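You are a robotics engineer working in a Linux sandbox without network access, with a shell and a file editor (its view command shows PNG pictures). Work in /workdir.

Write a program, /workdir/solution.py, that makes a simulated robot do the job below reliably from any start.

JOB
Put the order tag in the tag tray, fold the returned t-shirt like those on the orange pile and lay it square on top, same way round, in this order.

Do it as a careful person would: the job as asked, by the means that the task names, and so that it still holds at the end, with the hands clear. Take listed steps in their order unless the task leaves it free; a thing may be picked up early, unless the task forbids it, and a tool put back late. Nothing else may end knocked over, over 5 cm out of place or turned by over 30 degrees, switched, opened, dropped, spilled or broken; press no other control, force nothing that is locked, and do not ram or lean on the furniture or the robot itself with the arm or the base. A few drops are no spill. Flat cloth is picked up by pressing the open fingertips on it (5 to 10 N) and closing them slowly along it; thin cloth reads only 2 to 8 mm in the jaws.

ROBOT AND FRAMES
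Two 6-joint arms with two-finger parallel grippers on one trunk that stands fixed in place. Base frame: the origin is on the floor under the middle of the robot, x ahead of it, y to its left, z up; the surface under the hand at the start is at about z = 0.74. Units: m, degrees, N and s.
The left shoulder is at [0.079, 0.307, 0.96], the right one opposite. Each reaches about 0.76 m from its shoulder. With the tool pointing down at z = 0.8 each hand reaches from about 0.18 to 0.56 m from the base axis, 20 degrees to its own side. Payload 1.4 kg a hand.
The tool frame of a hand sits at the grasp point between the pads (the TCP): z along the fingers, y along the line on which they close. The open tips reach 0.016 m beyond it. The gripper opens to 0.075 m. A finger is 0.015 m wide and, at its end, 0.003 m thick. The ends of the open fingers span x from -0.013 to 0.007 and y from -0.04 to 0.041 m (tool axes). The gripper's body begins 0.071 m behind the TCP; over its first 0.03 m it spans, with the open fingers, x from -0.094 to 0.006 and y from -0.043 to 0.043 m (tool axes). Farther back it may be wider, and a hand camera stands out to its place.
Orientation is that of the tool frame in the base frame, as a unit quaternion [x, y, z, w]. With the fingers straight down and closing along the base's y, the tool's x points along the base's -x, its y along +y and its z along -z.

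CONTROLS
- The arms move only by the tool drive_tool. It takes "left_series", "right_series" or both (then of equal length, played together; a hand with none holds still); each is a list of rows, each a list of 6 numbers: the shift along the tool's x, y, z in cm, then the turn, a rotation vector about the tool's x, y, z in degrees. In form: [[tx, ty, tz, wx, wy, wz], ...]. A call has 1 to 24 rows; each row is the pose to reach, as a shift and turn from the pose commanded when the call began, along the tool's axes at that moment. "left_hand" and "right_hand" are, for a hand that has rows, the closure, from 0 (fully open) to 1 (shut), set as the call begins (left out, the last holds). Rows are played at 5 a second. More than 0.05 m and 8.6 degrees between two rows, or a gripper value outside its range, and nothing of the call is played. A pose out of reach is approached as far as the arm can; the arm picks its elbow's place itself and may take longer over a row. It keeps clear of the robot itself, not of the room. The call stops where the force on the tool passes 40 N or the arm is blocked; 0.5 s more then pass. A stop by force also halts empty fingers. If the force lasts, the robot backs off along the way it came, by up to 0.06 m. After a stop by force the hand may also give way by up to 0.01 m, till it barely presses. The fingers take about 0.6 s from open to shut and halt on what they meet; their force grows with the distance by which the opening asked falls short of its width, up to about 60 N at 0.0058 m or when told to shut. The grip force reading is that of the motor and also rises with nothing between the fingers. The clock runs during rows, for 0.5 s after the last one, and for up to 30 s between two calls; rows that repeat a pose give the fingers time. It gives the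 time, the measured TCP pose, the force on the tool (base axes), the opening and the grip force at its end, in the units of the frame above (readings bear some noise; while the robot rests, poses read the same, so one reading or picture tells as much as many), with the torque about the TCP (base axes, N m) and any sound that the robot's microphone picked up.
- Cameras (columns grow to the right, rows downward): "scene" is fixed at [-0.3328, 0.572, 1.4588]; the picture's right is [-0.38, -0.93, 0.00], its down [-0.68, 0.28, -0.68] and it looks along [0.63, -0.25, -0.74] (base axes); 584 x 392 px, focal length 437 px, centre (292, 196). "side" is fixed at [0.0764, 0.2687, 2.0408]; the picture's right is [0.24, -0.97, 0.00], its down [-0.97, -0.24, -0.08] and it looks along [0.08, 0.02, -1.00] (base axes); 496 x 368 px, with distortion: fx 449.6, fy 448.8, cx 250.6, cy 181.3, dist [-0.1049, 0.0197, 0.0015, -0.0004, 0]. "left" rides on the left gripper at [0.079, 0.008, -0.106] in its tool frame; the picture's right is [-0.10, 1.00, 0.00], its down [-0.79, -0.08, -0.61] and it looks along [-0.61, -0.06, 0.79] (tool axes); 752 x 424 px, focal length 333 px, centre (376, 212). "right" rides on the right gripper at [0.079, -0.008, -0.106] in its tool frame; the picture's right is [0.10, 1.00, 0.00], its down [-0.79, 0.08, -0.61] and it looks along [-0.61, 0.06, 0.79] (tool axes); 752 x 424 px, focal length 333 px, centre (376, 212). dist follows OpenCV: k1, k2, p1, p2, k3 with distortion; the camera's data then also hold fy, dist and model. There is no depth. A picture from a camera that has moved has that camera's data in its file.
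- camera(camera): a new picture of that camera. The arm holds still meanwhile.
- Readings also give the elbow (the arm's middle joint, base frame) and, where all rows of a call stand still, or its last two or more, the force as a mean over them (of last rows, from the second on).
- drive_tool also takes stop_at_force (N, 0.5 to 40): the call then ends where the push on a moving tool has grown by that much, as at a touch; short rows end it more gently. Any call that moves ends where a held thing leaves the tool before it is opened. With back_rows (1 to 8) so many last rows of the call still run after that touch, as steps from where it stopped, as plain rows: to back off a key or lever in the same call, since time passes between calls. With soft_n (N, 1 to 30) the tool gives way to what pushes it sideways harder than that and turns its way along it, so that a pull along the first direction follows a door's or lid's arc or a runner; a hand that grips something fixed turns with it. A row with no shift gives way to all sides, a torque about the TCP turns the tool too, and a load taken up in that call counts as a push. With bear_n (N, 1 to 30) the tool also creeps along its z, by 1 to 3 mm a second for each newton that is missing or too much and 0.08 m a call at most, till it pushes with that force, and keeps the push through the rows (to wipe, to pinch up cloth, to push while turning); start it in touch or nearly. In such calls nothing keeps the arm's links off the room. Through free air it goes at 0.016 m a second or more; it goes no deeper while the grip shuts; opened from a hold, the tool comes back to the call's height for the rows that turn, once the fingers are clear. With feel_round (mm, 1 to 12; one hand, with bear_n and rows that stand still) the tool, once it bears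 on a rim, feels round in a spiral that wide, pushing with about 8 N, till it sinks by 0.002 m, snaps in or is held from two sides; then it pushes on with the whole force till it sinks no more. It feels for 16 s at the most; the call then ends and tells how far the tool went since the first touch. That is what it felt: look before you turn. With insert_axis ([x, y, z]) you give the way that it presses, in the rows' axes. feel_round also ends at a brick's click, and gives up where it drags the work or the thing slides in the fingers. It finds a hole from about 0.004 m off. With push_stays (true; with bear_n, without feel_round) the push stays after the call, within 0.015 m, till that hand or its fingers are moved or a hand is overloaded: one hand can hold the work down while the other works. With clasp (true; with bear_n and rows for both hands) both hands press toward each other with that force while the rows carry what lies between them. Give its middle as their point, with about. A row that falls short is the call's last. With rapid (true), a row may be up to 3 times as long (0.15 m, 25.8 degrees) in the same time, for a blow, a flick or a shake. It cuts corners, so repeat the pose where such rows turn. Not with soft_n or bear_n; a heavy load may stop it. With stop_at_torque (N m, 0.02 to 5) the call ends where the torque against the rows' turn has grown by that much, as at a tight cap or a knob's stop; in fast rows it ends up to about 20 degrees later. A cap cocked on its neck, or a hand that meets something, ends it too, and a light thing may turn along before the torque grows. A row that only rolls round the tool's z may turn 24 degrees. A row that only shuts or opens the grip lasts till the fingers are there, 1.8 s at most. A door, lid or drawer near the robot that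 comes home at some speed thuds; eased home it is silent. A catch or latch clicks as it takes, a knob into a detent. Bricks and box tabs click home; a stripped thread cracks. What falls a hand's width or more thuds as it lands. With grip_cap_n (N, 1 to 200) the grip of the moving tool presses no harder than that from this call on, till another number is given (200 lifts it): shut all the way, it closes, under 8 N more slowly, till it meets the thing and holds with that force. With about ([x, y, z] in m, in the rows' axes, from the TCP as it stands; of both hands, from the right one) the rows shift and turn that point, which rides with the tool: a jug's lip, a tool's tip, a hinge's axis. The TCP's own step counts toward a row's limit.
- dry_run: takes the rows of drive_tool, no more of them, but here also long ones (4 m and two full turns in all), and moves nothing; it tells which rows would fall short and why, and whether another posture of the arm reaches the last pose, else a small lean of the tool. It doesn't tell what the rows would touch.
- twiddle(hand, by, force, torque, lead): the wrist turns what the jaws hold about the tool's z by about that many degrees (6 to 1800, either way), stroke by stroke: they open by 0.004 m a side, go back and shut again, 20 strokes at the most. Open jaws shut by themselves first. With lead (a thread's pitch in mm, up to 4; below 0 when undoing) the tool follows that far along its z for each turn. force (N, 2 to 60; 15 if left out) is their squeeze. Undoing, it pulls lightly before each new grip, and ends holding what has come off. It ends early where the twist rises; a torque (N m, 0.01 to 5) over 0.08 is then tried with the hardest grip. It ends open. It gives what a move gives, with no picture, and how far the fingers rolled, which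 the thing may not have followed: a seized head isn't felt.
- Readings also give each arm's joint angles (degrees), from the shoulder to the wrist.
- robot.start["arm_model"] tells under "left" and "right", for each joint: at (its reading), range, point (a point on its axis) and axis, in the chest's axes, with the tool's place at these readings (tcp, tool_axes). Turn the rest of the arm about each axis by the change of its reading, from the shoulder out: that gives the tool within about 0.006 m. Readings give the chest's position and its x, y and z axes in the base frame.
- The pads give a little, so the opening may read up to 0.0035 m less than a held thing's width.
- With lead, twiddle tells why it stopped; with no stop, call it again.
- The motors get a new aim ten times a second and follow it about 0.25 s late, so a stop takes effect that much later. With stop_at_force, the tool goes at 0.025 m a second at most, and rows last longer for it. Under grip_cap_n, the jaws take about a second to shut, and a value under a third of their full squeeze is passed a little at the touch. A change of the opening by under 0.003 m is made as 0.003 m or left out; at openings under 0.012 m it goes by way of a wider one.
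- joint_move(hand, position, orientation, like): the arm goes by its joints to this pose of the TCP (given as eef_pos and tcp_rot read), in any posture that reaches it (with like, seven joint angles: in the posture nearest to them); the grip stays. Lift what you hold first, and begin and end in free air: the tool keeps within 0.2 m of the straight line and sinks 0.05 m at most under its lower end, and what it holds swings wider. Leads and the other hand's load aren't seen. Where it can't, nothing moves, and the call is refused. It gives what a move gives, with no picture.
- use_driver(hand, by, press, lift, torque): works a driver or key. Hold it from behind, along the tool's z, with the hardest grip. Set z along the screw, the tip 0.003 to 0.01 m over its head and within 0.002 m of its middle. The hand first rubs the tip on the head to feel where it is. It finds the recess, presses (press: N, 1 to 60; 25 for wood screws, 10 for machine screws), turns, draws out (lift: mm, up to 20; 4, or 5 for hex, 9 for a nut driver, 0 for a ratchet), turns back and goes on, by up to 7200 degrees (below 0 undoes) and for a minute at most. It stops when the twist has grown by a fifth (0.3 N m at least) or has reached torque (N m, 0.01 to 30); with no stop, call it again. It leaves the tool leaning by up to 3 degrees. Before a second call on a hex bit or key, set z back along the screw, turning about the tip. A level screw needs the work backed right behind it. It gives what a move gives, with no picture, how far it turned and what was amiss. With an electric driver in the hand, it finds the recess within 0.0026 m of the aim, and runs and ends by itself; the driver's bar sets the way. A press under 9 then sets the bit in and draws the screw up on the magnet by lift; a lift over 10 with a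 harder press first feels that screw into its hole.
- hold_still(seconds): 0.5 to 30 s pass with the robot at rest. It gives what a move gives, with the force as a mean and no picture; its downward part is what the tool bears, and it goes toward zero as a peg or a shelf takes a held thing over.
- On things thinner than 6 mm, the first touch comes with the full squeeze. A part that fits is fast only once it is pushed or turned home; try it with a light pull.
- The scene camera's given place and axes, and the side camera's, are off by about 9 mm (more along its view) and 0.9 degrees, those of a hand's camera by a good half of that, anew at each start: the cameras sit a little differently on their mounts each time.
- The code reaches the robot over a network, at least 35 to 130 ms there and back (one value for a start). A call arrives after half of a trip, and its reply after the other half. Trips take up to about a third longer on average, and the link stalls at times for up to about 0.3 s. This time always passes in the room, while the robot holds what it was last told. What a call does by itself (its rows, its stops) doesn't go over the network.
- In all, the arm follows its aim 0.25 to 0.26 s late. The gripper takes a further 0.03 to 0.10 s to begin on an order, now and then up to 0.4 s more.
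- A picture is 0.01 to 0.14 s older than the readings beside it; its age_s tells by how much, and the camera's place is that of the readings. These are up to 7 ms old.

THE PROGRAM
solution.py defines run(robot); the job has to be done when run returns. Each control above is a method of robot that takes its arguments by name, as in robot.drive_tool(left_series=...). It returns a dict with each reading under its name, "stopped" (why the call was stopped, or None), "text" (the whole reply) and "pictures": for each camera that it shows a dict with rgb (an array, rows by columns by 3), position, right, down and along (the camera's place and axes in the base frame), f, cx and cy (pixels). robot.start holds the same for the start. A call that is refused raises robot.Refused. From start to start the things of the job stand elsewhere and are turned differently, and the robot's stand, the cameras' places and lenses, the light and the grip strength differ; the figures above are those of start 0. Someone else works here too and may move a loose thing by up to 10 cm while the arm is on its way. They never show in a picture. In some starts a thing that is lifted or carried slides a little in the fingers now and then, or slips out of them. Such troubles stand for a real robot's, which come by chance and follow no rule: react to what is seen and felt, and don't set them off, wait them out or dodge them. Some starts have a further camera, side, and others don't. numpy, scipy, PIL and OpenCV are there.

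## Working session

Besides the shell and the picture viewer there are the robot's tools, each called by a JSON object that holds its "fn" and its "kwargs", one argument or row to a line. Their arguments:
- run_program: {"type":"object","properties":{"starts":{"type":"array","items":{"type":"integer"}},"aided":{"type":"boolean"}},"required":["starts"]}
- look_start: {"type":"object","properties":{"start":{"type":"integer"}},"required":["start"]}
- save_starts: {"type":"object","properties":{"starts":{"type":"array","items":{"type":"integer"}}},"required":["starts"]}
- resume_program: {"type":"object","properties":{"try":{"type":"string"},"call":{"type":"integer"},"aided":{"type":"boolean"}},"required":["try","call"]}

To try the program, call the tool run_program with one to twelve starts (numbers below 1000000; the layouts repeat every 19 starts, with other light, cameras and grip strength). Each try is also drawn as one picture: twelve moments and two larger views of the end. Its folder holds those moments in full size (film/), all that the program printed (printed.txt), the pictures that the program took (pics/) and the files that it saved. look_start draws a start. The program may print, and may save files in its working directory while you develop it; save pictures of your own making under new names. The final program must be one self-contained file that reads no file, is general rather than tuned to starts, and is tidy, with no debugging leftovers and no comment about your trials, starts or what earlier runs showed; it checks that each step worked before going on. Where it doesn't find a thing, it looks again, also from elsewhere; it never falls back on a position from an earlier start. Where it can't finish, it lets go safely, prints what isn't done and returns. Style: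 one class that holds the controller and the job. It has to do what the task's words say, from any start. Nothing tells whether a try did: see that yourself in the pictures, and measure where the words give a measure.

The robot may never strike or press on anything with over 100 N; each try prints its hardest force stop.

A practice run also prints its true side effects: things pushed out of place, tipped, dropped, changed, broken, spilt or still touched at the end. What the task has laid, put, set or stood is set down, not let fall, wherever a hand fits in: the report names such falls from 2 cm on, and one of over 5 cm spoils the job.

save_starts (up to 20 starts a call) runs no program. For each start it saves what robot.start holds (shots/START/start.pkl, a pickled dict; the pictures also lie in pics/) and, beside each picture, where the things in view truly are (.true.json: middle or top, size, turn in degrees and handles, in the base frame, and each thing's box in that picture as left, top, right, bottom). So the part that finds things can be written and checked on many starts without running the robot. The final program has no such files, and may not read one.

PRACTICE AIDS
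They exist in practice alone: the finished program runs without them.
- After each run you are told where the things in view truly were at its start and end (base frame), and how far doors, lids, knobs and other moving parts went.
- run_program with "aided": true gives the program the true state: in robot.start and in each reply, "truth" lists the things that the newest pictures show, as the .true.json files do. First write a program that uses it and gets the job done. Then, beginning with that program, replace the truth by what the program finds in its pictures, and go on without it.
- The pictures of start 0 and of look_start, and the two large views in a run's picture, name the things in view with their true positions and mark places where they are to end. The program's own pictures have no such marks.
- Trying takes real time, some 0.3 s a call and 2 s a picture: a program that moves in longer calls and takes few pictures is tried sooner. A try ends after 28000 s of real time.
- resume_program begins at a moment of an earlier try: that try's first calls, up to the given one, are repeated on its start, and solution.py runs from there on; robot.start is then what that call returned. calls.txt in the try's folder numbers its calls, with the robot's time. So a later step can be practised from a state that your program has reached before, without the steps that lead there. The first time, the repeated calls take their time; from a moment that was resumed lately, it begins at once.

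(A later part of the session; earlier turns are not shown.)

View /workdir/tmp/m.png

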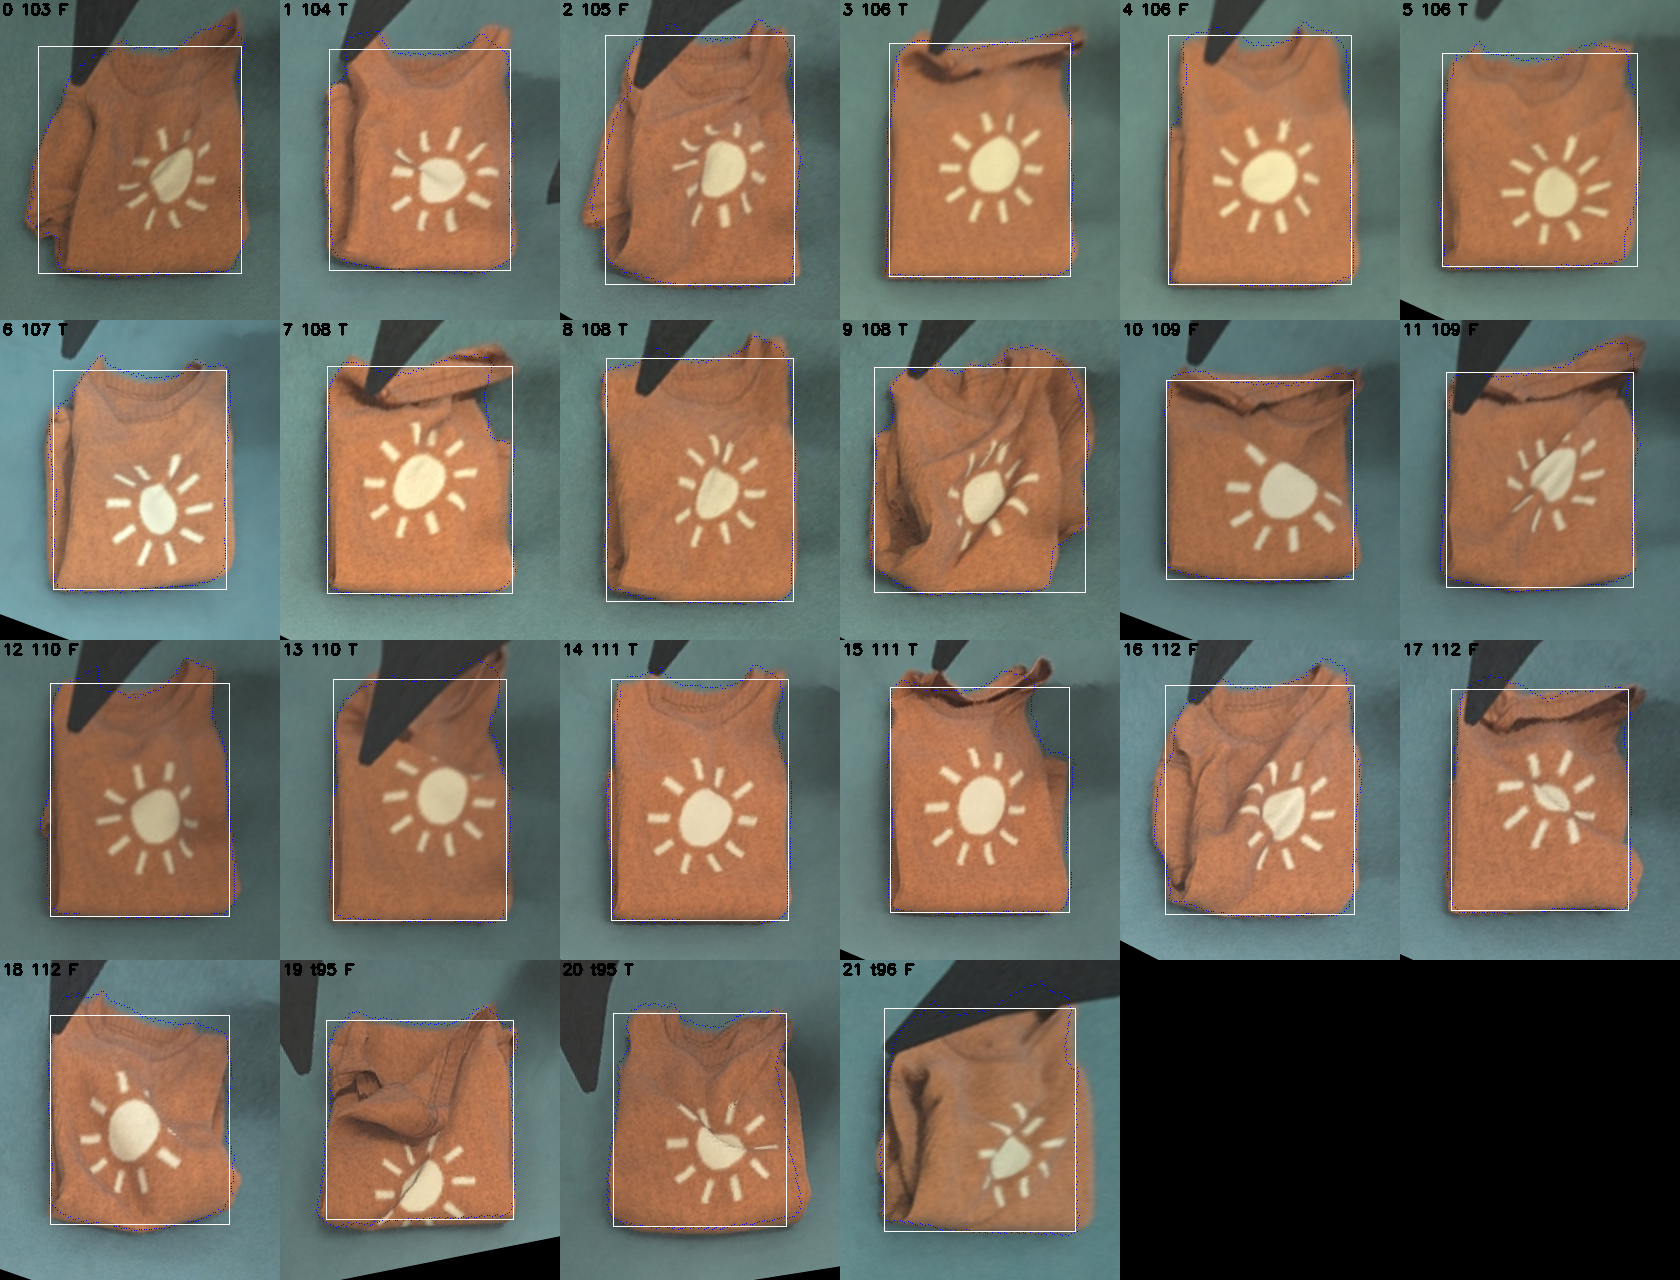

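```bash
cd /workdir && wc -l src/*.py | head -30 && cat src/a_motion.py
```

```text
   438 src/a_motion.py
   348 src/b_seeing.py
   127 src/c_tag.py
   556 src/d_cloth.py
   133 src/e_fold.py
   357 src/f_pile.py
   134 src/g_job.py
     4 src/i_run.py
     1 src/s14.py
     1 src/s4.py
     6 src/x1.py
    10 src/x10.py
     1 src/x11.py
     5 src/x12.py
    43 src/x13.py
    28 src/x2.py
    16 src/x3.py
    29 src/x4.py
    22 src/x5.py
    20 src/x6.py
     6 src/x7.py
    17 src/x8.py
    19 src/x9.py
   102 src/z_dev.py
  2423 total
"""Put the order tag in its tray, then spread, fold and pile the returned t-shirt."""
import functools
import itertools

import cv2
import numpy as np
from scipy import ndimage
from scipy.spatial.transform import Rotation

# The robot: lengths in m, angles in degrees.
HANDS = ('left', 'right')
SIDES = {'left': 1, 'right': -1}
BASE = {'left': np.array([0.06, 0.3, 0.96]), 'right': np.array([0.06, -0.3, 0.96])}
TOOL_DOWN = np.diag([-1.0, 1.0, -1.0])
UP = np.array([0.0, 0.0, 1.0])
WRIST = np.array([-0.044, 0.0, -0.1663])
JOINT_LOW = np.array([-134.0, -84.0, 38.0, -84.0, -84.0, -113.0])
JOINT_HIGH = np.array([134.0, 114.0, 170.0, 84.0, 84.0, 113.0])
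FINGER_TIP = 0.015
FULL_OPENING = 0.075
# Balls (x, y, z, radius in the tool frame) round the gripper's rail, camera and wrist.
TOOL_BALLS = np.array([[-0.044, 0.0, -0.105, 0.045], [-0.044, 0.065, -0.1, 0.032], [-0.044, -0.065, -0.1, 0.032],
                       [0.083, 0.0, -0.113, 0.03], [-0.044, 0.0, -0.166, 0.05]])
# Balls round the forearm, the wrist and the tool, each in its own frame, which the other arm has to keep out of.
ARM_BALLS = (np.array([[-0.012, 0.0, -0.012, 0.064], [0.008, 0.0, 0.047, 0.081], [0.116, 0.0, 0.06, 0.042],
                       [0.185, 0.0, 0.064, 0.043], [0.243, 0.0, 0.06, 0.052]]),
             np.array([[0.065, 0.0, -0.067, 0.04]]),
             np.array([[-0.04, 0.0, -0.15, 0.036], [-0.077, 0.053, -0.066, 0.02], [-0.077, -0.053, -0.066, 0.02],
                       [-0.04, 0.0, -0.09, 0.035], [0.084, 0.0, -0.12, 0.024], [0.0, 0.0, -0.012, 0.04]]))
# Corners of the shut fingers' end, and of the fingers where they are widest, in the tool frame.
FINGER_END = np.array([[x, y, 0.016] for x in (-0.013, 0.007) for y in (-0.003, 0.003)])
FINGER_BODY = np.array([[x, y, -0.055] for x in (-0.08, 0.007) for y in (-0.034, 0.034)])
# Boxes are (x, y, turn, length, width, bottom, top).
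MOUNTING_PLATE = (0.052, 0.0, 0.0, 0.225, 0.83, 0.8, 0.912)
MAST = (-0.05, 0.0, 0.0, 0.22, 0.14, 0.0, 2.0)
ROBOT_PARTS = [MOUNTING_PLATE, MAST, *((*base[:2], 0.0, 0.13, 0.13, 0.84, 1.02) for base in BASE.values())]

# The things of the job: length, width, height.
TABLE_Z = 0.74
SIZES = {'tray': (0.15, 0.14, 0.035), 'tag': (0.062, 0.04, 0.018), 'pile': (0.212, 0.182, 0.058)}
TAG_ON_EDGE = (0.062, 0.018, 0.04)
CORNER_RADIUS = {'tray': 0.01, 'tag': 0.002, 'pile': 0.02}
PILE_FOOT = np.array([0.229, 0.189])
PILE_GYRATION = 0.073  # how far from its middle the table's friction acts on it
PILE_SUN = (-0.052, 0.0, 0.0)  # the print on the top shirt; the collar is towards x
SUN_RAYS = 10
PILE_RIM = PILE_FOOT / 2 * np.array([(x, y) for x in (-1, -0.5, 0, 0.5, 1) for y in (-1, -0.5, 0, 0.5, 1)
                                     if 1 in (abs(x), abs(y))])

# Half the outline of the spread t-shirt: along it from the hem, and across it from its middle line.
HALF_SHIRT = np.array([[0.0, 0.157], [0.25, 0.157], [0.248, 0.2], [0.338, 0.234], [0.385, 0.125], [0.432, 0.052]])
SHIRT = np.vstack([HALF_SHIRT, [[0.423, 0.0]], HALF_SHIRT[::-1] * [1, -1]])
BODY = np.array([[0.0, 0.155], [0.36, 0.155], [0.42, 0.07], [0.42, -0.07], [0.36, -0.155], [0.0, -0.155]])
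SHIRT_SUN = np.array([0.258, 0.0])
HEAP_AREA = 0.065
# Lays that a hold is from the one for folding, by what the left and right hands have and whether the back faces the robot.
LAYS_LEFT = {('hem', 'hem', True): 0.0, ('sleeve', 'sleeve', False): 0.7,
             ('sleeve', 'sleeve', True): 3.0, ('hem', 'hem', False): 3.2}
FOLD_AT = 0.091  # from the middle line to the folded sides
COLLAR_END = np.array([[0.405, FOLD_AT], [0.432, 0.052], [0.423, 0.0], [0.432, -0.052], [0.405, -FOLD_AT]])
STRIP = np.vstack([[0.0, FOLD_AT], COLLAR_END, [0.0, -FOLD_AT]])
ONE_SIDE_IN = np.vstack([STRIP[:4], SHIRT[-6:]])
PACKET = (0.222, 0.186, 0.03)  # the folded t-shirt's length, width and height
HALF_FOLD_AT = 0.2
LOADED_PILE = (*SIZES['pile'][:2], SIZES['pile'][2] + PACKET[2])

CELL = 0.0025
PINCH_REACH = 0.63
HIGH_REACH = 0.7
HANG_HEIGHT = 0.53
LAY_WIDTH = 0.44
ARMS_GAP = 0.02
MOST_LAYS = 32
MOST_TRIES = 5
MOST_PUSHES = 32
MOST_DRAGS = 6
PUSH_FRICTION = 0.15
PUSH_COST = 0.004  # what a push has to gain to be worth it
SLIDE_PRESS = 22  # N
SLIDE_OPENING = 0.06

# What a pixel shows.
OTHER, TABLE, TRAY, CLOTH, TAG, PRINT = range(6)
COLOUR = {'tray': TRAY, 'tag': TAG, 'pile': CLOTH}


class ShirtFolder:
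    """Two-armed controller and the job that it does."""

    def __init__(self, robot):
        self.robot = robot
        self.reading = robot.start
        self.command = {hand: self.read_pose(hand) for hand in HANDS}
        self.holding = dict.fromkeys(HANDS, False)
        self.fixed_cameras = [name for name in robot.start['pictures'] if name not in HANDS]
        self.casts = {name: self.cast_of(picture['rgb']) for name, picture in robot.start['pictures'].items()}
        self.errors = {name: np.zeros(len(self.doubts(name))) for name in (*HANDS, *self.fixed_cameras)}
        self.places = {}
        self.sizes = dict(SIZES)
        self.sun = np.array(PILE_SUN)  # the place of the topmost print, in the pile's frame
        self.homes = {}  # where the things stood that have been moved aside
        self.push_slack = {}  # per side of the pile, how much of a push's stroke is lost
        self.lays = iter(range(MOST_LAYS))
        self.leniencies = itertools.count(0.0, 0.003)
        self.leniency = 0.0  # added to the tolerances for the folds; it grows with every new beginning
        self.table = None
        self.fixtures = ROBOT_PARTS
        self.chance = np.random.default_rng(0)

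    # ------------------------------------------------------------------ geometry

    @staticmethod
    def turn(axis, angle):
        """Rotation matrix about the x, y or z axis (0, 1 or 2)."""
        cos, sin = np.cos(np.radians(angle)), np.sin(np.radians(angle))
        i, j = (axis + 1) % 3, (axis + 2) % 3
        matrix = np.eye(3)
        matrix[i, i], matrix[i, j], matrix[j, i], matrix[j, j] = cos, -sin, sin, cos
        return matrix

    @staticmethod
    def direction(angle):
        return np.array([np.cos(np.radians(angle)), np.sin(np.radians(angle))])

    @staticmethod
    def bearing(vector):
        return np.degrees(np.arctan2(vector[1], vector[0]))

    @staticmethod
    def wrap(angle, period=360):
        return (angle + period / 2) % period - period / 2

    @staticmethod
    def point(xy, height):
        """The point at a height above the table."""
        return np.array([xy[0], xy[1], TABLE_Z + height])

    @staticmethod
    def between(first, second, share):
        """The pose a share of the way from one pose to another."""
        turn = Rotation.from_matrix(first[1].T @ second[1]).as_rotvec()
        return first[0] + share * (second[0] - first[0]), first[1] @ Rotation.from_rotvec(share * turn).as_matrix()

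    @staticmethod
    def angle_between(first, second):
        return np.degrees(np.arccos(np.clip((np.trace(first.T @ second) - 1) / 2, -1, 1)))

    def to_base(self, place, local):
        """Points of the frame at place (x, y, turn), in the base frame."""
        return np.asarray(local) @ self.turn(2, place[2])[:2, :2].T + np.asarray(place[:2])

    def to_local(self, place, points):
        return (np.asarray(points)[..., :2] - np.asarray(place[:2])) @ self.turn(2, place[2])[:2, :2]

    def place_in(self, place, local):
        """A place given in the frame at another place, in the base frame."""
        return np.r_[self.to_base(place, local[:2]), place[2] + local[2]]

    def outside(self, box, points):
        """How far points lie outside a box's footprint; negative within it."""
        excess = np.abs(self.to_local(box, points)) - np.array(box[3:5]) / 2
        return np.linalg.norm(np.maximum(excess, 0), axis=-1) + np.minimum(excess.max(axis=-1), 0)

    def box_of(self, thing):
        length, width, height = self.sizes[thing]
        return (*self.places[thing], length, width, TABLE_Z, TABLE_Z + height)

    def obstacles(self, things=('tray', 'pile')):
        return [self.box_of(thing) for thing in things if thing in self.places]

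    # ---------------------------------------------------------------- kinematics

    def attitude(self, heading, tilt=0.0):
        """Fingers down, tilted towards a heading and closing level, across it."""
        return self.turn(2, heading) @ self.turn(1, -tilt) @ TOOL_DOWN

    def azimuth(self, hand, position):
        return self.bearing(np.asarray(position[:2]) - BASE[hand][:2])

    @staticmethod
    def radius(hand, positions):
        return np.linalg.norm(np.asarray(positions)[..., :2] - BASE[hand][:2], axis=-1)

    def joints_for(self, hand, position, axes):
        """The six joint angles of a pose; beyond the arm's length, those of the stretched arm."""
        wrist = position + axes @ WRIST - BASE[hand]
        swing = self.bearing(wrist)
        local = self.turn(2, -swing) @ axes @ TOOL_DOWN
        pitch = np.arctan2(local[0, 2], local[2, 2])
        out = np.hypot(wrist[0], wrist[1]) - 0.02 + 0.074 * np.sin(pitch)
        up = wrist[2] + 0.074 * np.cos(pitch)
        upper, fore = 0.264, np.hypot(0.245, 0.06)
        cosine = min(1.0, max(-1.0, (out ** 2 + up ** 2 - upper ** 2 - fore ** 2) / (2 * upper * fore)))
        bend = np.arccos(cosine)
        shoulder = np.arctan2(out, up) - np.arctan2(fore * np.sin(bend), upper + fore * cosine)
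        elbow = bend + np.arctan2(0.06, 0.245)
        return np.array([swing, *np.degrees([shoulder, elbow, pitch + np.pi - shoulder - elbow,
                                             -np.arcsin(np.clip(local[1, 2], -1, 1)),
                                             np.arctan2(local[1, 0], local[1, 1])])])

    def chain(self, hand, joints):
        """The poses of the forearm, the wrist and the tool at these joint angles."""
        axes = self.turn(2, joints[0])
        shoulder = BASE[hand] + 0.02 * axes[:, 0]
        axes = axes @ self.turn(1, joints[1])
        forearm = shoulder + 0.264 * axes[:, 2], axes @ self.turn(1, joints[2] - 90)
        wrist = forearm[0] + forearm[1] @ [0.245, 0.0, 0.06], forearm[1] @ self.turn(1, joints[3] - 90)
        axes = wrist[1] @ self.turn(0, joints[4]) @ self.turn(2, joints[5]) @ TOOL_DOWN
        return forearm, wrist, (wrist[0] - 0.074 * wrist[1][:, 2] - axes @ WRIST, axes)

    def true_pose(self, hand, pose, errors):
        """Where the tool truly is at a pose as read."""
        position, axes = self.chain(hand, self.joints_for(hand, *pose) + errors[6:12])[2]
        tilt = self.turn(0, errors[15]) @ self.turn(1, errors[16])
        return BASE[hand] + errors[12:15] + tilt @ (position - BASE[hand]), tilt @ axes

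    def readings_for(self, hand, position, axes):
        """What the joints read when the tool truly is at a pose."""
        errors = self.errors[hand]
        back = self.turn(1, -errors[16]) @ self.turn(0, -errors[15])
        return self.joints_for(hand, BASE[hand] + back @ (position - BASE[hand] - errors[12:15]), back @ axes) - errors[6:12]

    def read_pose(self, hand):
        return (np.array(self.reading[hand + '_eef_pos'], float),
                Rotation.from_quat(self.reading[hand + '_tcp_rot']).as_matrix())

    def actual(self, hand):
        return self.true_pose(hand, self.read_pose(hand), self.errors[hand])

    def aimed(self, hand):
        return self.true_pose(hand, self.command[hand], self.errors[hand])

    def within_joints(self, hand, position, axes):
        joints = self.readings_for(hand, position, axes)
        return (joints > JOINT_LOW).all() and (joints < JOINT_HIGH).all()

    def reaches(self, hand, position, axes, things=('tray', 'pile')):
        """Whether the arm can take a pose with its gripper's body clear of the room."""
        if not self.within_joints(hand, position, axes):
            return False
        centres, radii = position + TOOL_BALLS[:, :3] @ axes.T, TOOL_BALLS[:, 3]
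        if (centres[:, 2] - radii).min() < TABLE_Z + 0.008:
            return False
        for box in self.fixtures + self.obstacles(things):
            rise = np.maximum(0, np.maximum(centres[:, 2] - box[6], box[5] - centres[:, 2]))
            if (rise < radii + 0.005).any() and (
                    np.hypot(np.maximum(self.outside(box, centres), 0), rise) < radii + 0.005).any():
                return False
        return True

    def lean(self, hand, position, axes):
        """The pose with these axes leaned in the arm's plane as little as it needs, or None."""
        position = np.asarray(position, float)
        plane = self.turn(2, self.azimuth(hand, position))
        for angle in itertools.chain([0], *((step, -step) for step in range(2, 42, 2)), range(42, 126, 2)):
            leaned = plane @ self.turn(1, -angle) @ plane.T @ axes
            if self.reaches(hand, position, leaned):
                return position, leaned
        return None

    def leaned(self, hand, position, axes):
        """The pose leaned as it needs, or as it is if leaning does not help."""
        return self.lean(hand, position, axes) or (position, axes)

    def stance(self, hand, position, roll=0.0, tilt=0.0):
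        """The most upright pose at a position, rolled away from the arm's plane, or None."""
        axes = self.attitude(self.azimuth(hand, position), tilt) @ self.turn(2, -roll)
        return next(filter(None, (self.lean(hand, position, self.turn(1, back) @ axes) for back in (0, 12, 24, 36))), None)

    def level_stance(self, hand, position, headings, most_tilt=38):
        """The first pose with level fingertips, at one of the headings, that also has room above."""
        for heading in headings:
            for tilt in sorted(range(-38, most_tilt + 1, 2), key=abs):
                axes = self.attitude(heading, tilt)
                if all(self.reaches(hand, position + rise * UP, axes) for rise in (-0.004, 0.04)):
                    return position, axes
        return None

    def balls(self, hand, pose):
        links = self.chain(hand, self.joints_for(hand, *pose))
        return np.vstack([np.c_[position + balls[:, :3] @ axes.T, balls[:, 3]]
                          for (position, axes), balls in zip(links, ARM_BALLS)])

    def arms_gap(self, poses):
        """The room between the two arms at these poses."""
        left, right = (self.balls(hand, poses[hand]) for hand in HANDS)
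        return (np.linalg.norm(left[:, None, :3] - right[:, :3], axis=2) - left[:, None, 3] - right[:, 3]).min()

    def least_gap(self, ways):
        """The least room between the arms while they follow their waypoints; one with a single one stays there."""
        count = max(map(len, ways.values()))
        ways = {hand: way + way[-1:] * (count - len(way)) for hand, way in ways.items()}
        return min(self.arms_gap({hand: self.between(way[leg], way[leg + 1], share) for hand, way in ways.items()})
                   for leg in range(count - 1) for share in (0.25, 0.5, 0.75, 1.0))

    # -------------------------------------------------------------------- motion

    def call(self, control, **arguments):
        reply = getattr(self.robot, control)(**arguments)
        if 'left_eef_pos' in reply:
            self.reading = reply
        return reply

    def rows_through(self, ways, speed):
        """Poses, a fifth of a second apart, that lead the hands through their waypoints together."""
        now = {hand: self.aimed(hand) for hand in ways}
        rows = {hand: [now[hand]] for hand in ways}
        stride, swing = speed / 5, 8.2 * max(1.0, speed / 0.24)

        def steps(first, second, slack):
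            return int(np.ceil(max(1e-6, *(max(np.linalg.norm(second[hand][0] - first[hand][0]) / (slack * stride),
                                               self.angle_between(first[hand][1], second[hand][1]) / swing)
                                           for hand in ways))))

        for waypoints in zip(*ways.values()):
            if any(pose is None for pose in waypoints):
                raise RuntimeError('a place is out of reach')
            goal = dict(zip(ways, waypoints))
            count = steps(now, goal, 1.0)
            for step in range(1, count + 1):
                last = {hand: rows[hand][-1] for hand in ways}
                poses = {hand: self.between(now[hand], goal[hand], step / count) for hand in ways}
                if step < count:
                    poses = {hand: self.leaned(hand, *pose) for hand, pose in poses.items()}
                parts = steps(last, poses, 1.001)
                for hand in ways:
                    rows[hand] += [self.between(last[hand], poses[hand], (part + 1) / parts) for part in range(parts)]
            now = goal
        return {hand: poses[1:] for hand, poses in rows.items()}

    def move(self, ways, speed=0.235, opening=None, lag=0.035, **options):
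        """Lead hands through waypoints; whether they got to the end."""
        rows = self.rows_through(ways, speed)
        if speed > 0.24:
            options['rapid'] = True
        for start in range(0, len(next(iter(rows.values()))), 24):
            arguments = dict(options)
            for hand, poses in rows.items():
                position, axes = self.command[hand]
                poses = [self.chain(hand, self.readings_for(hand, *pose))[2] for pose in poses[start:start + 24]]
                arguments[hand + '_series'] = [
                    [*(100 * axes.T @ (spot - position)).tolist(),
                     *Rotation.from_matrix(axes.T @ turned).as_rotvec(degrees=True).tolist()] for spot, turned in poses]
                if opening is not None:
                    arguments[hand + '_hand'] = 1 - opening / FULL_OPENING
                self.command[hand] = poses[-1]
            stopped = self.call('drive_tool', **arguments)['stopped']
            if not all([self.keep_track(hand, stopped, 'bear_n' in options, lag) for hand in rows]):
                return False
        return True

    def keep_track(self, hand, stopped, bearing, lag):
        """Square the remembered command with the readings; False if the call fell short."""
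        command, read = self.command[hand], self.read_pose(hand)
        if bearing and not stopped:
            way = command[1][:, 2]
            self.command[hand] = command[0] + way * (way @ (read[0] - command[0]) + 0.005), command[1]
        elif stopped or np.linalg.norm(command[0] - read[0]) > lag or self.angle_between(command[1], read[1]) > 290 * lag:
            self.command[hand] = read
            return False
        elif not self.holding[hand] and read[0][2] > TABLE_Z + 0.05:
            self.command[hand] = self.between(command, read, 0.2)
        return True

    def set_jaws(self, hands, opening, **options):
        return self.move({hand: [self.aimed(hand)] for hand in hands}, opening=opening, **options)

    def way_over(self, hand, goal, height):
        """Waypoints to a pose: up to a height, round the shoulder and down."""
        start = self.aimed(hand)
        ends = [self.lean(hand, np.array([*pose[0][:2], max(pose[0][2], TABLE_Z + height)]), pose[1]) or pose
                for pose in (start, goal)]
        first, last = (self.joints_for(hand, *pose) for pose in ends)
        way = [ends[0]]
        for share in (0.25, 0.5, 0.75):
            position, axes = self.chain(hand, first + share * (last - first))[2]
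            position[2] = max(position[2], TABLE_Z + height)
            way.append(self.leaned(hand, position, axes))
        return [pose for pose, before in zip(way + [ends[1], goal], [start] + way + [ends[1]])
                if pose is goal or np.linalg.norm(pose[0] - before[0]) > 0.002
                or self.angle_between(pose[1], before[1]) > 1]

    def gap_on_way(self, hand, way, still):
        """The least room that a hand's way leaves to the other arm, which stays at a pose."""
        return self.least_gap({hand: [self.aimed(hand), *way], self.other(hand): [still]})

    def is_clear(self, hand, way):
        """Whether a hand's way leaves the other arm enough room, or no less than it has."""
        now = {hand: self.aimed(hand) for hand in HANDS}
        return self.gap_on_way(hand, way, now[self.other(hand)]) > min(0.04, max(self.arms_gap(now) - 0.003, 0.012))

    def step_apart(self):
        """Move both hands a little, never downward, so that the arms get more room."""
        now, options = {hand: self.aimed(hand) for hand in HANDS}, []
        for _ in range(60):
            ways = {hand: [pose, self.lean(hand, pose[0] + self.chance.uniform((-0.06, -0.06, 0.01), 0.06), pose[1])]
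                    for hand, pose in now.items()}
            if all(way[1] and self.angle_between(way[0][1], way[1][1]) < 25 for way in ways.values()):
                goal = {hand: way[1] for hand, way in ways.items()}
                options.append((min(self.least_gap(ways), 0.05) + 0.5 * min(self.arms_gap(goal), 0.08), goal))
        if options:
            self.move({hand: [pose] for hand, pose in max(options, key=lambda option: option[0])[1].items()}, 0.15)

    def travel(self, hand, goal, height=0.13, opening=None, speed=0.4):
        """Take an empty hand to a pose, moving the other one aside if it is in the way."""
        if goal is None:
            raise RuntimeError('a place is out of reach')
        other = self.other(hand)
        for _ in range(6):
            way = self.way_over(hand, goal, height)
            clear = self.is_clear(hand, way)
            if not clear and not self.holding[other]:
                aside = self.way_over(other, self.rest_pose(other), 0.2)
                clear = self.is_clear(other, aside) and self.move({other: aside}, speed)
            if clear and self.move({hand: way}, speed, opening):
                return
            self.step_apart()
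        raise RuntimeError('an arm is held up on its way')

    def raise_hands(self, hands, rise):
        poses = {hand: self.aimed(hand) for hand in hands}
        return self.move({hand: [self.leaned(hand, position + rise * UP, axes)] for hand, (position, axes) in poses.items()})

    @staticmethod
    def other(hand):
        return HANDS[hand == 'left']

    def raised(self, hand, azimuth, radius, height, roll=0.0, tilt=0.0):
        """A pose in the air, given round the shoulder."""
        return self.stance(hand, self.point(BASE[hand][:2] + radius * self.direction(azimuth), height), roll, tilt)

    def rest_pose(self, hand):
        return self.raised(hand, 45 if hand == 'left' else -45, 0.24, 0.3)

    def rest(self, hands=HANDS):
        for hand in sorted(hands, key=lambda hand: -self.gap_on_way(
                hand, self.way_over(hand, self.rest_pose(hand), 0.2), self.aimed(self.other(hand)))):
            self.travel(hand, self.rest_pose(hand), 0.2)
```

```bash
cd /workdir && cat src/e_fold.py
```

```text
    # ------------------------------------------------------------------- folding

    def plan_fold(self, spots, goals, onward, rest, arch, splay=0.0):
        """Waypoints that turn the cloth over, in an arch from spots to goals, and end with a stroke onward; or None."""
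        shares, lifts = np.array([0, 0.04, 0.2, 0.4, 0.6, 0.8, 1]), arch * np.array([0, 0.22, 0.66, 1, 1, 0.6, 0])
        for angle in (45, 20, 0):
            tips = {}
            for hand, spot in spots.items():
                run, low = goals[hand] - spot, rest + angle / 6000
                tips[hand] = [self.point(spot + share * run, lift * np.linalg.norm(run) + share * low)
                              for share, lift in zip(shares, lifts)]
                tips[hand].append(self.point(goals[hand] + 0.03 * self.direction(onward + SIDES[hand] * splay), low))
            turns = [self.turn(2, onward) @ self.turn(1, share * angle) @ self.turn(2, -onward) for share in (*shares, 1)]
            ways = self.plan_hold(tips, turns, onward + 90)
            if ways:
                return ways
        return None

    def fold_over(self, ways, shirt, opening, tries):
        """Pinch the cloth, turn it over if all its layers are held, and stroke its end flat on letting go."""
        shifts = self.pinch({hand: way[0] for hand, way in ways.items()}, shirt, opening, tries)
        held = shifts and min(map(self.grip_width, ways)) > 0.0012
        if held:
            ways = {hand: [(position + np.r_[np.clip(shifts[hand], -0.008, 0.008), 0], axes) for position, axes in way]
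                    for hand, way in ways.items()}
            held = self.move({hand: way[1:-1] for hand, way in ways.items()}, 0.15)
        self.let_go(ways, held and {hand: way[-1:] for hand, way in ways.items()}, 0.02)

    def mirrored(self, shirt, place, side, along, inset):
        """The spot to pinch by a side's edge, at a distance from the hem, and where it goes to fold the side in."""
        local = self.to_local(place, shirt['outline'])
        near = local[np.abs(local[:, 0] - along) < 0.006]
        edge, inward = self.edge_near(shirt, self.to_base(place, near[(side * near[:, 1]).argmax()]))
        along, across = self.to_local(place, edge) * [1, side]
        inset += np.clip(0.012 - self.room(edge, ()), 0, 0.014)
        # A long flap pulls its crease inward, a short one springs back.
        crease = FOLD_AT + np.interp(across, (0.12, 0.155, 0.19), (-0.012, 0.001, 0.011))
        return edge + inset * inward, self.to_base(place, (along, side * (2 * crease - across + inset + 0.003)))

    def flaps(self, shirt, place, side, inset):
        """The hem's end and the sleeve, as far as they stick out on a side: for each, the moves that would fold it in."""
        along, across = (self.to_local(place, shirt['points']) * [1, side]).T
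        hem, found = np.percentile(along, 0.5), []
        if across[along < hem + 0.06].max() > FOLD_AT + 0.028:
            found.append([self.mirrored(shirt, place, side, hem + up, inset) for up in (0.025, 0.045, 0.07)])
        along, across = along[along > hem + 0.06], across[along > hem + 0.06]
        if across.max() > FOLD_AT + 0.028:
            widest = along[across > across.max() - 0.03].mean()
            found.append([self.mirrored(shirt, place, side, max(widest - down, hem + 0.03), inset) for down in (0, 0.02, 0.04)])
        return found

    def fold_flaps(self, shirt, flaps, onward, together):
        """Fold in a side's flaps, both at once if that is asked for and the hands reach them; False if they reach none."""
        choices = [dict(zip(hands, (flaps[0][hem], flaps[1][sleeve])))
                   for hem, sleeve in ((0, 0), (1, 0), (0, 1), (1, 1), (2, 0), (1, 2)) for hands in (HANDS, HANDS[::-1])
                   if together and len(flaps) == 2]
        choices = [choice for choice in choices if all(self.radius(hand, move[0]) < 0.66 for hand, move in choice.items())]
        choices += [{hand: move} for flap in flaps for move in flap
                    for hand in sorted(HANDS, key=lambda hand: self.radius(hand, move[0]))]
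        for choice in choices:
            ways = self.plan_fold(*({hand: move[part] for hand, move in choice.items()} for part in (0, 1)),
                                  onward, 0.014, 0.42)
            if ways:
                self.fold_over(ways, shirt, 0.03, 2)
                return True
        return False

    def fold_sides(self, shirt, place):
        """Fold in both sides till only a strip is left; its chart."""
        for side in (1, -1):
            for attempt in itertools.count():
                flaps = self.flaps(shirt, place, side, 0.013 + 0.002 * min(attempt, 3))
                if not flaps:
                    break
                if attempt == 5 or not self.fold_flaps(shirt, flaps, place[2] - 90 * side, attempt == 0):
                    raise RuntimeError('a side of the t-shirt is not folded in')
                shirt = self.watch(shirt['middle'])
            place = self.fit(shirt, ONE_SIDE_IN, place)
        return shirt

    def corner_spots(self, shirt, place, inset, margin):
        """For each hand, a spot near its corner at the folded t-shirt's near end, to which a place's x axis points."""
        local, spots = self.to_local(place, shirt['points']), {}
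        for hand, side in zip(HANDS, (-1, 1)):
            tail = local[local[:, 0] > np.percentile(local[:, 0], 99) - 0.06]
            across = side * (np.percentile(side * tail[:, 1], 97) - margin)
            along = local[np.abs(local[:, 1] - across) < 0.005, 0].max() - inset
            spots[hand] = self.to_base(place, (along, across))
        return spots

    def fold_half(self, shirt, place, attempt):
        """Bring the shoulders over to the hem, taut between both hands; with each attempt they pinch farther in."""
        for ease in (0, 0.006, 0.012, 0.024, 0.036):
            spots = self.corner_spots(shirt, place, 0.018 + 0.002 * attempt + ease, 0.019 + 0.006 * attempt)
            span = 2 * HALF_FOLD_AT + min(ease, 0.012)
            goals = {hand: self.to_base(place, self.to_local(place, spot) * [-1, 1.13] + [span, 0]) for hand, spot in spots.items()}
            ways = self.plan_fold(spots, goals, place[2] + 180, 0.025, 0.3, 15)
            if ways:
                self.fold_over(ways, shirt, 0.03 + 0.003 * attempt, 1)
                return
        raise RuntimeError('the shoulders of the t-shirt are out of reach')

    def fit_box(self, shirt, place, size):
        """The rectangle (x, y, turn, length, width) that agrees best with the folded t-shirt's outline."""
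        outline = self.thinned(shirt['outline'], 250)
        terms = [(np.arange(5), lambda box: 1000 * self.outside(box, outline), 0.05)]
        return self.adjust([*shirt['middle'], place[2], *size[:2]], np.array([0.02, 0.02, 8, 0.03, 0.03]), terms,
                           np.geomspace(40, 6, 10))

    def is_neat(self, shirt, packet):
        """Whether the folded t-shirt is a rectangle of the pile's size, with its print in the middle on top."""
        sun, (along, across) = self.sun_on(shirt), self.to_local(packet, shirt['outline']).T
        # The collar's two points stand out of any rectangle.
        excess = self.outside(packet, shirt['outline']) - 0.009 * ((along > 0) & (np.abs(across) < 0.08))
        return (np.abs(packet[3:5] - PACKET[:2]).max() < 0.02 + self.leniency
                and np.percentile(excess, 99) < 0.012 + self.leniency
                and sun is not None and abs(self.to_local(packet, sun)[1]) < 0.022 + self.leniency)

    def fold(self, shirt, place):
        """Fold the spread t-shirt; its chart, and its rectangle with the collar towards x."""
        shirt = self.fold_sides(shirt, place)
        for attempt in range(4):
            place = self.fit(shirt, STRIP, place)
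            misfit = np.percentile(np.abs(self.beyond(STRIP, self.to_local(place, shirt['outline']))), 80)
            if misfit > 0.02 + self.leniency or shirt['area'] < 0.055:
                break
            self.fold_half(shirt, place, attempt)
            shirt = self.watch(self.to_base(place, (0.08, 0)), 0.012)
            packet = self.fit_box(shirt, (0, 0, self.wrap(place[2] + 180)), PACKET)
            if self.is_neat(shirt, packet):
                return shirt, packet
        raise RuntimeError('the t-shirt is not folded neatly')
```

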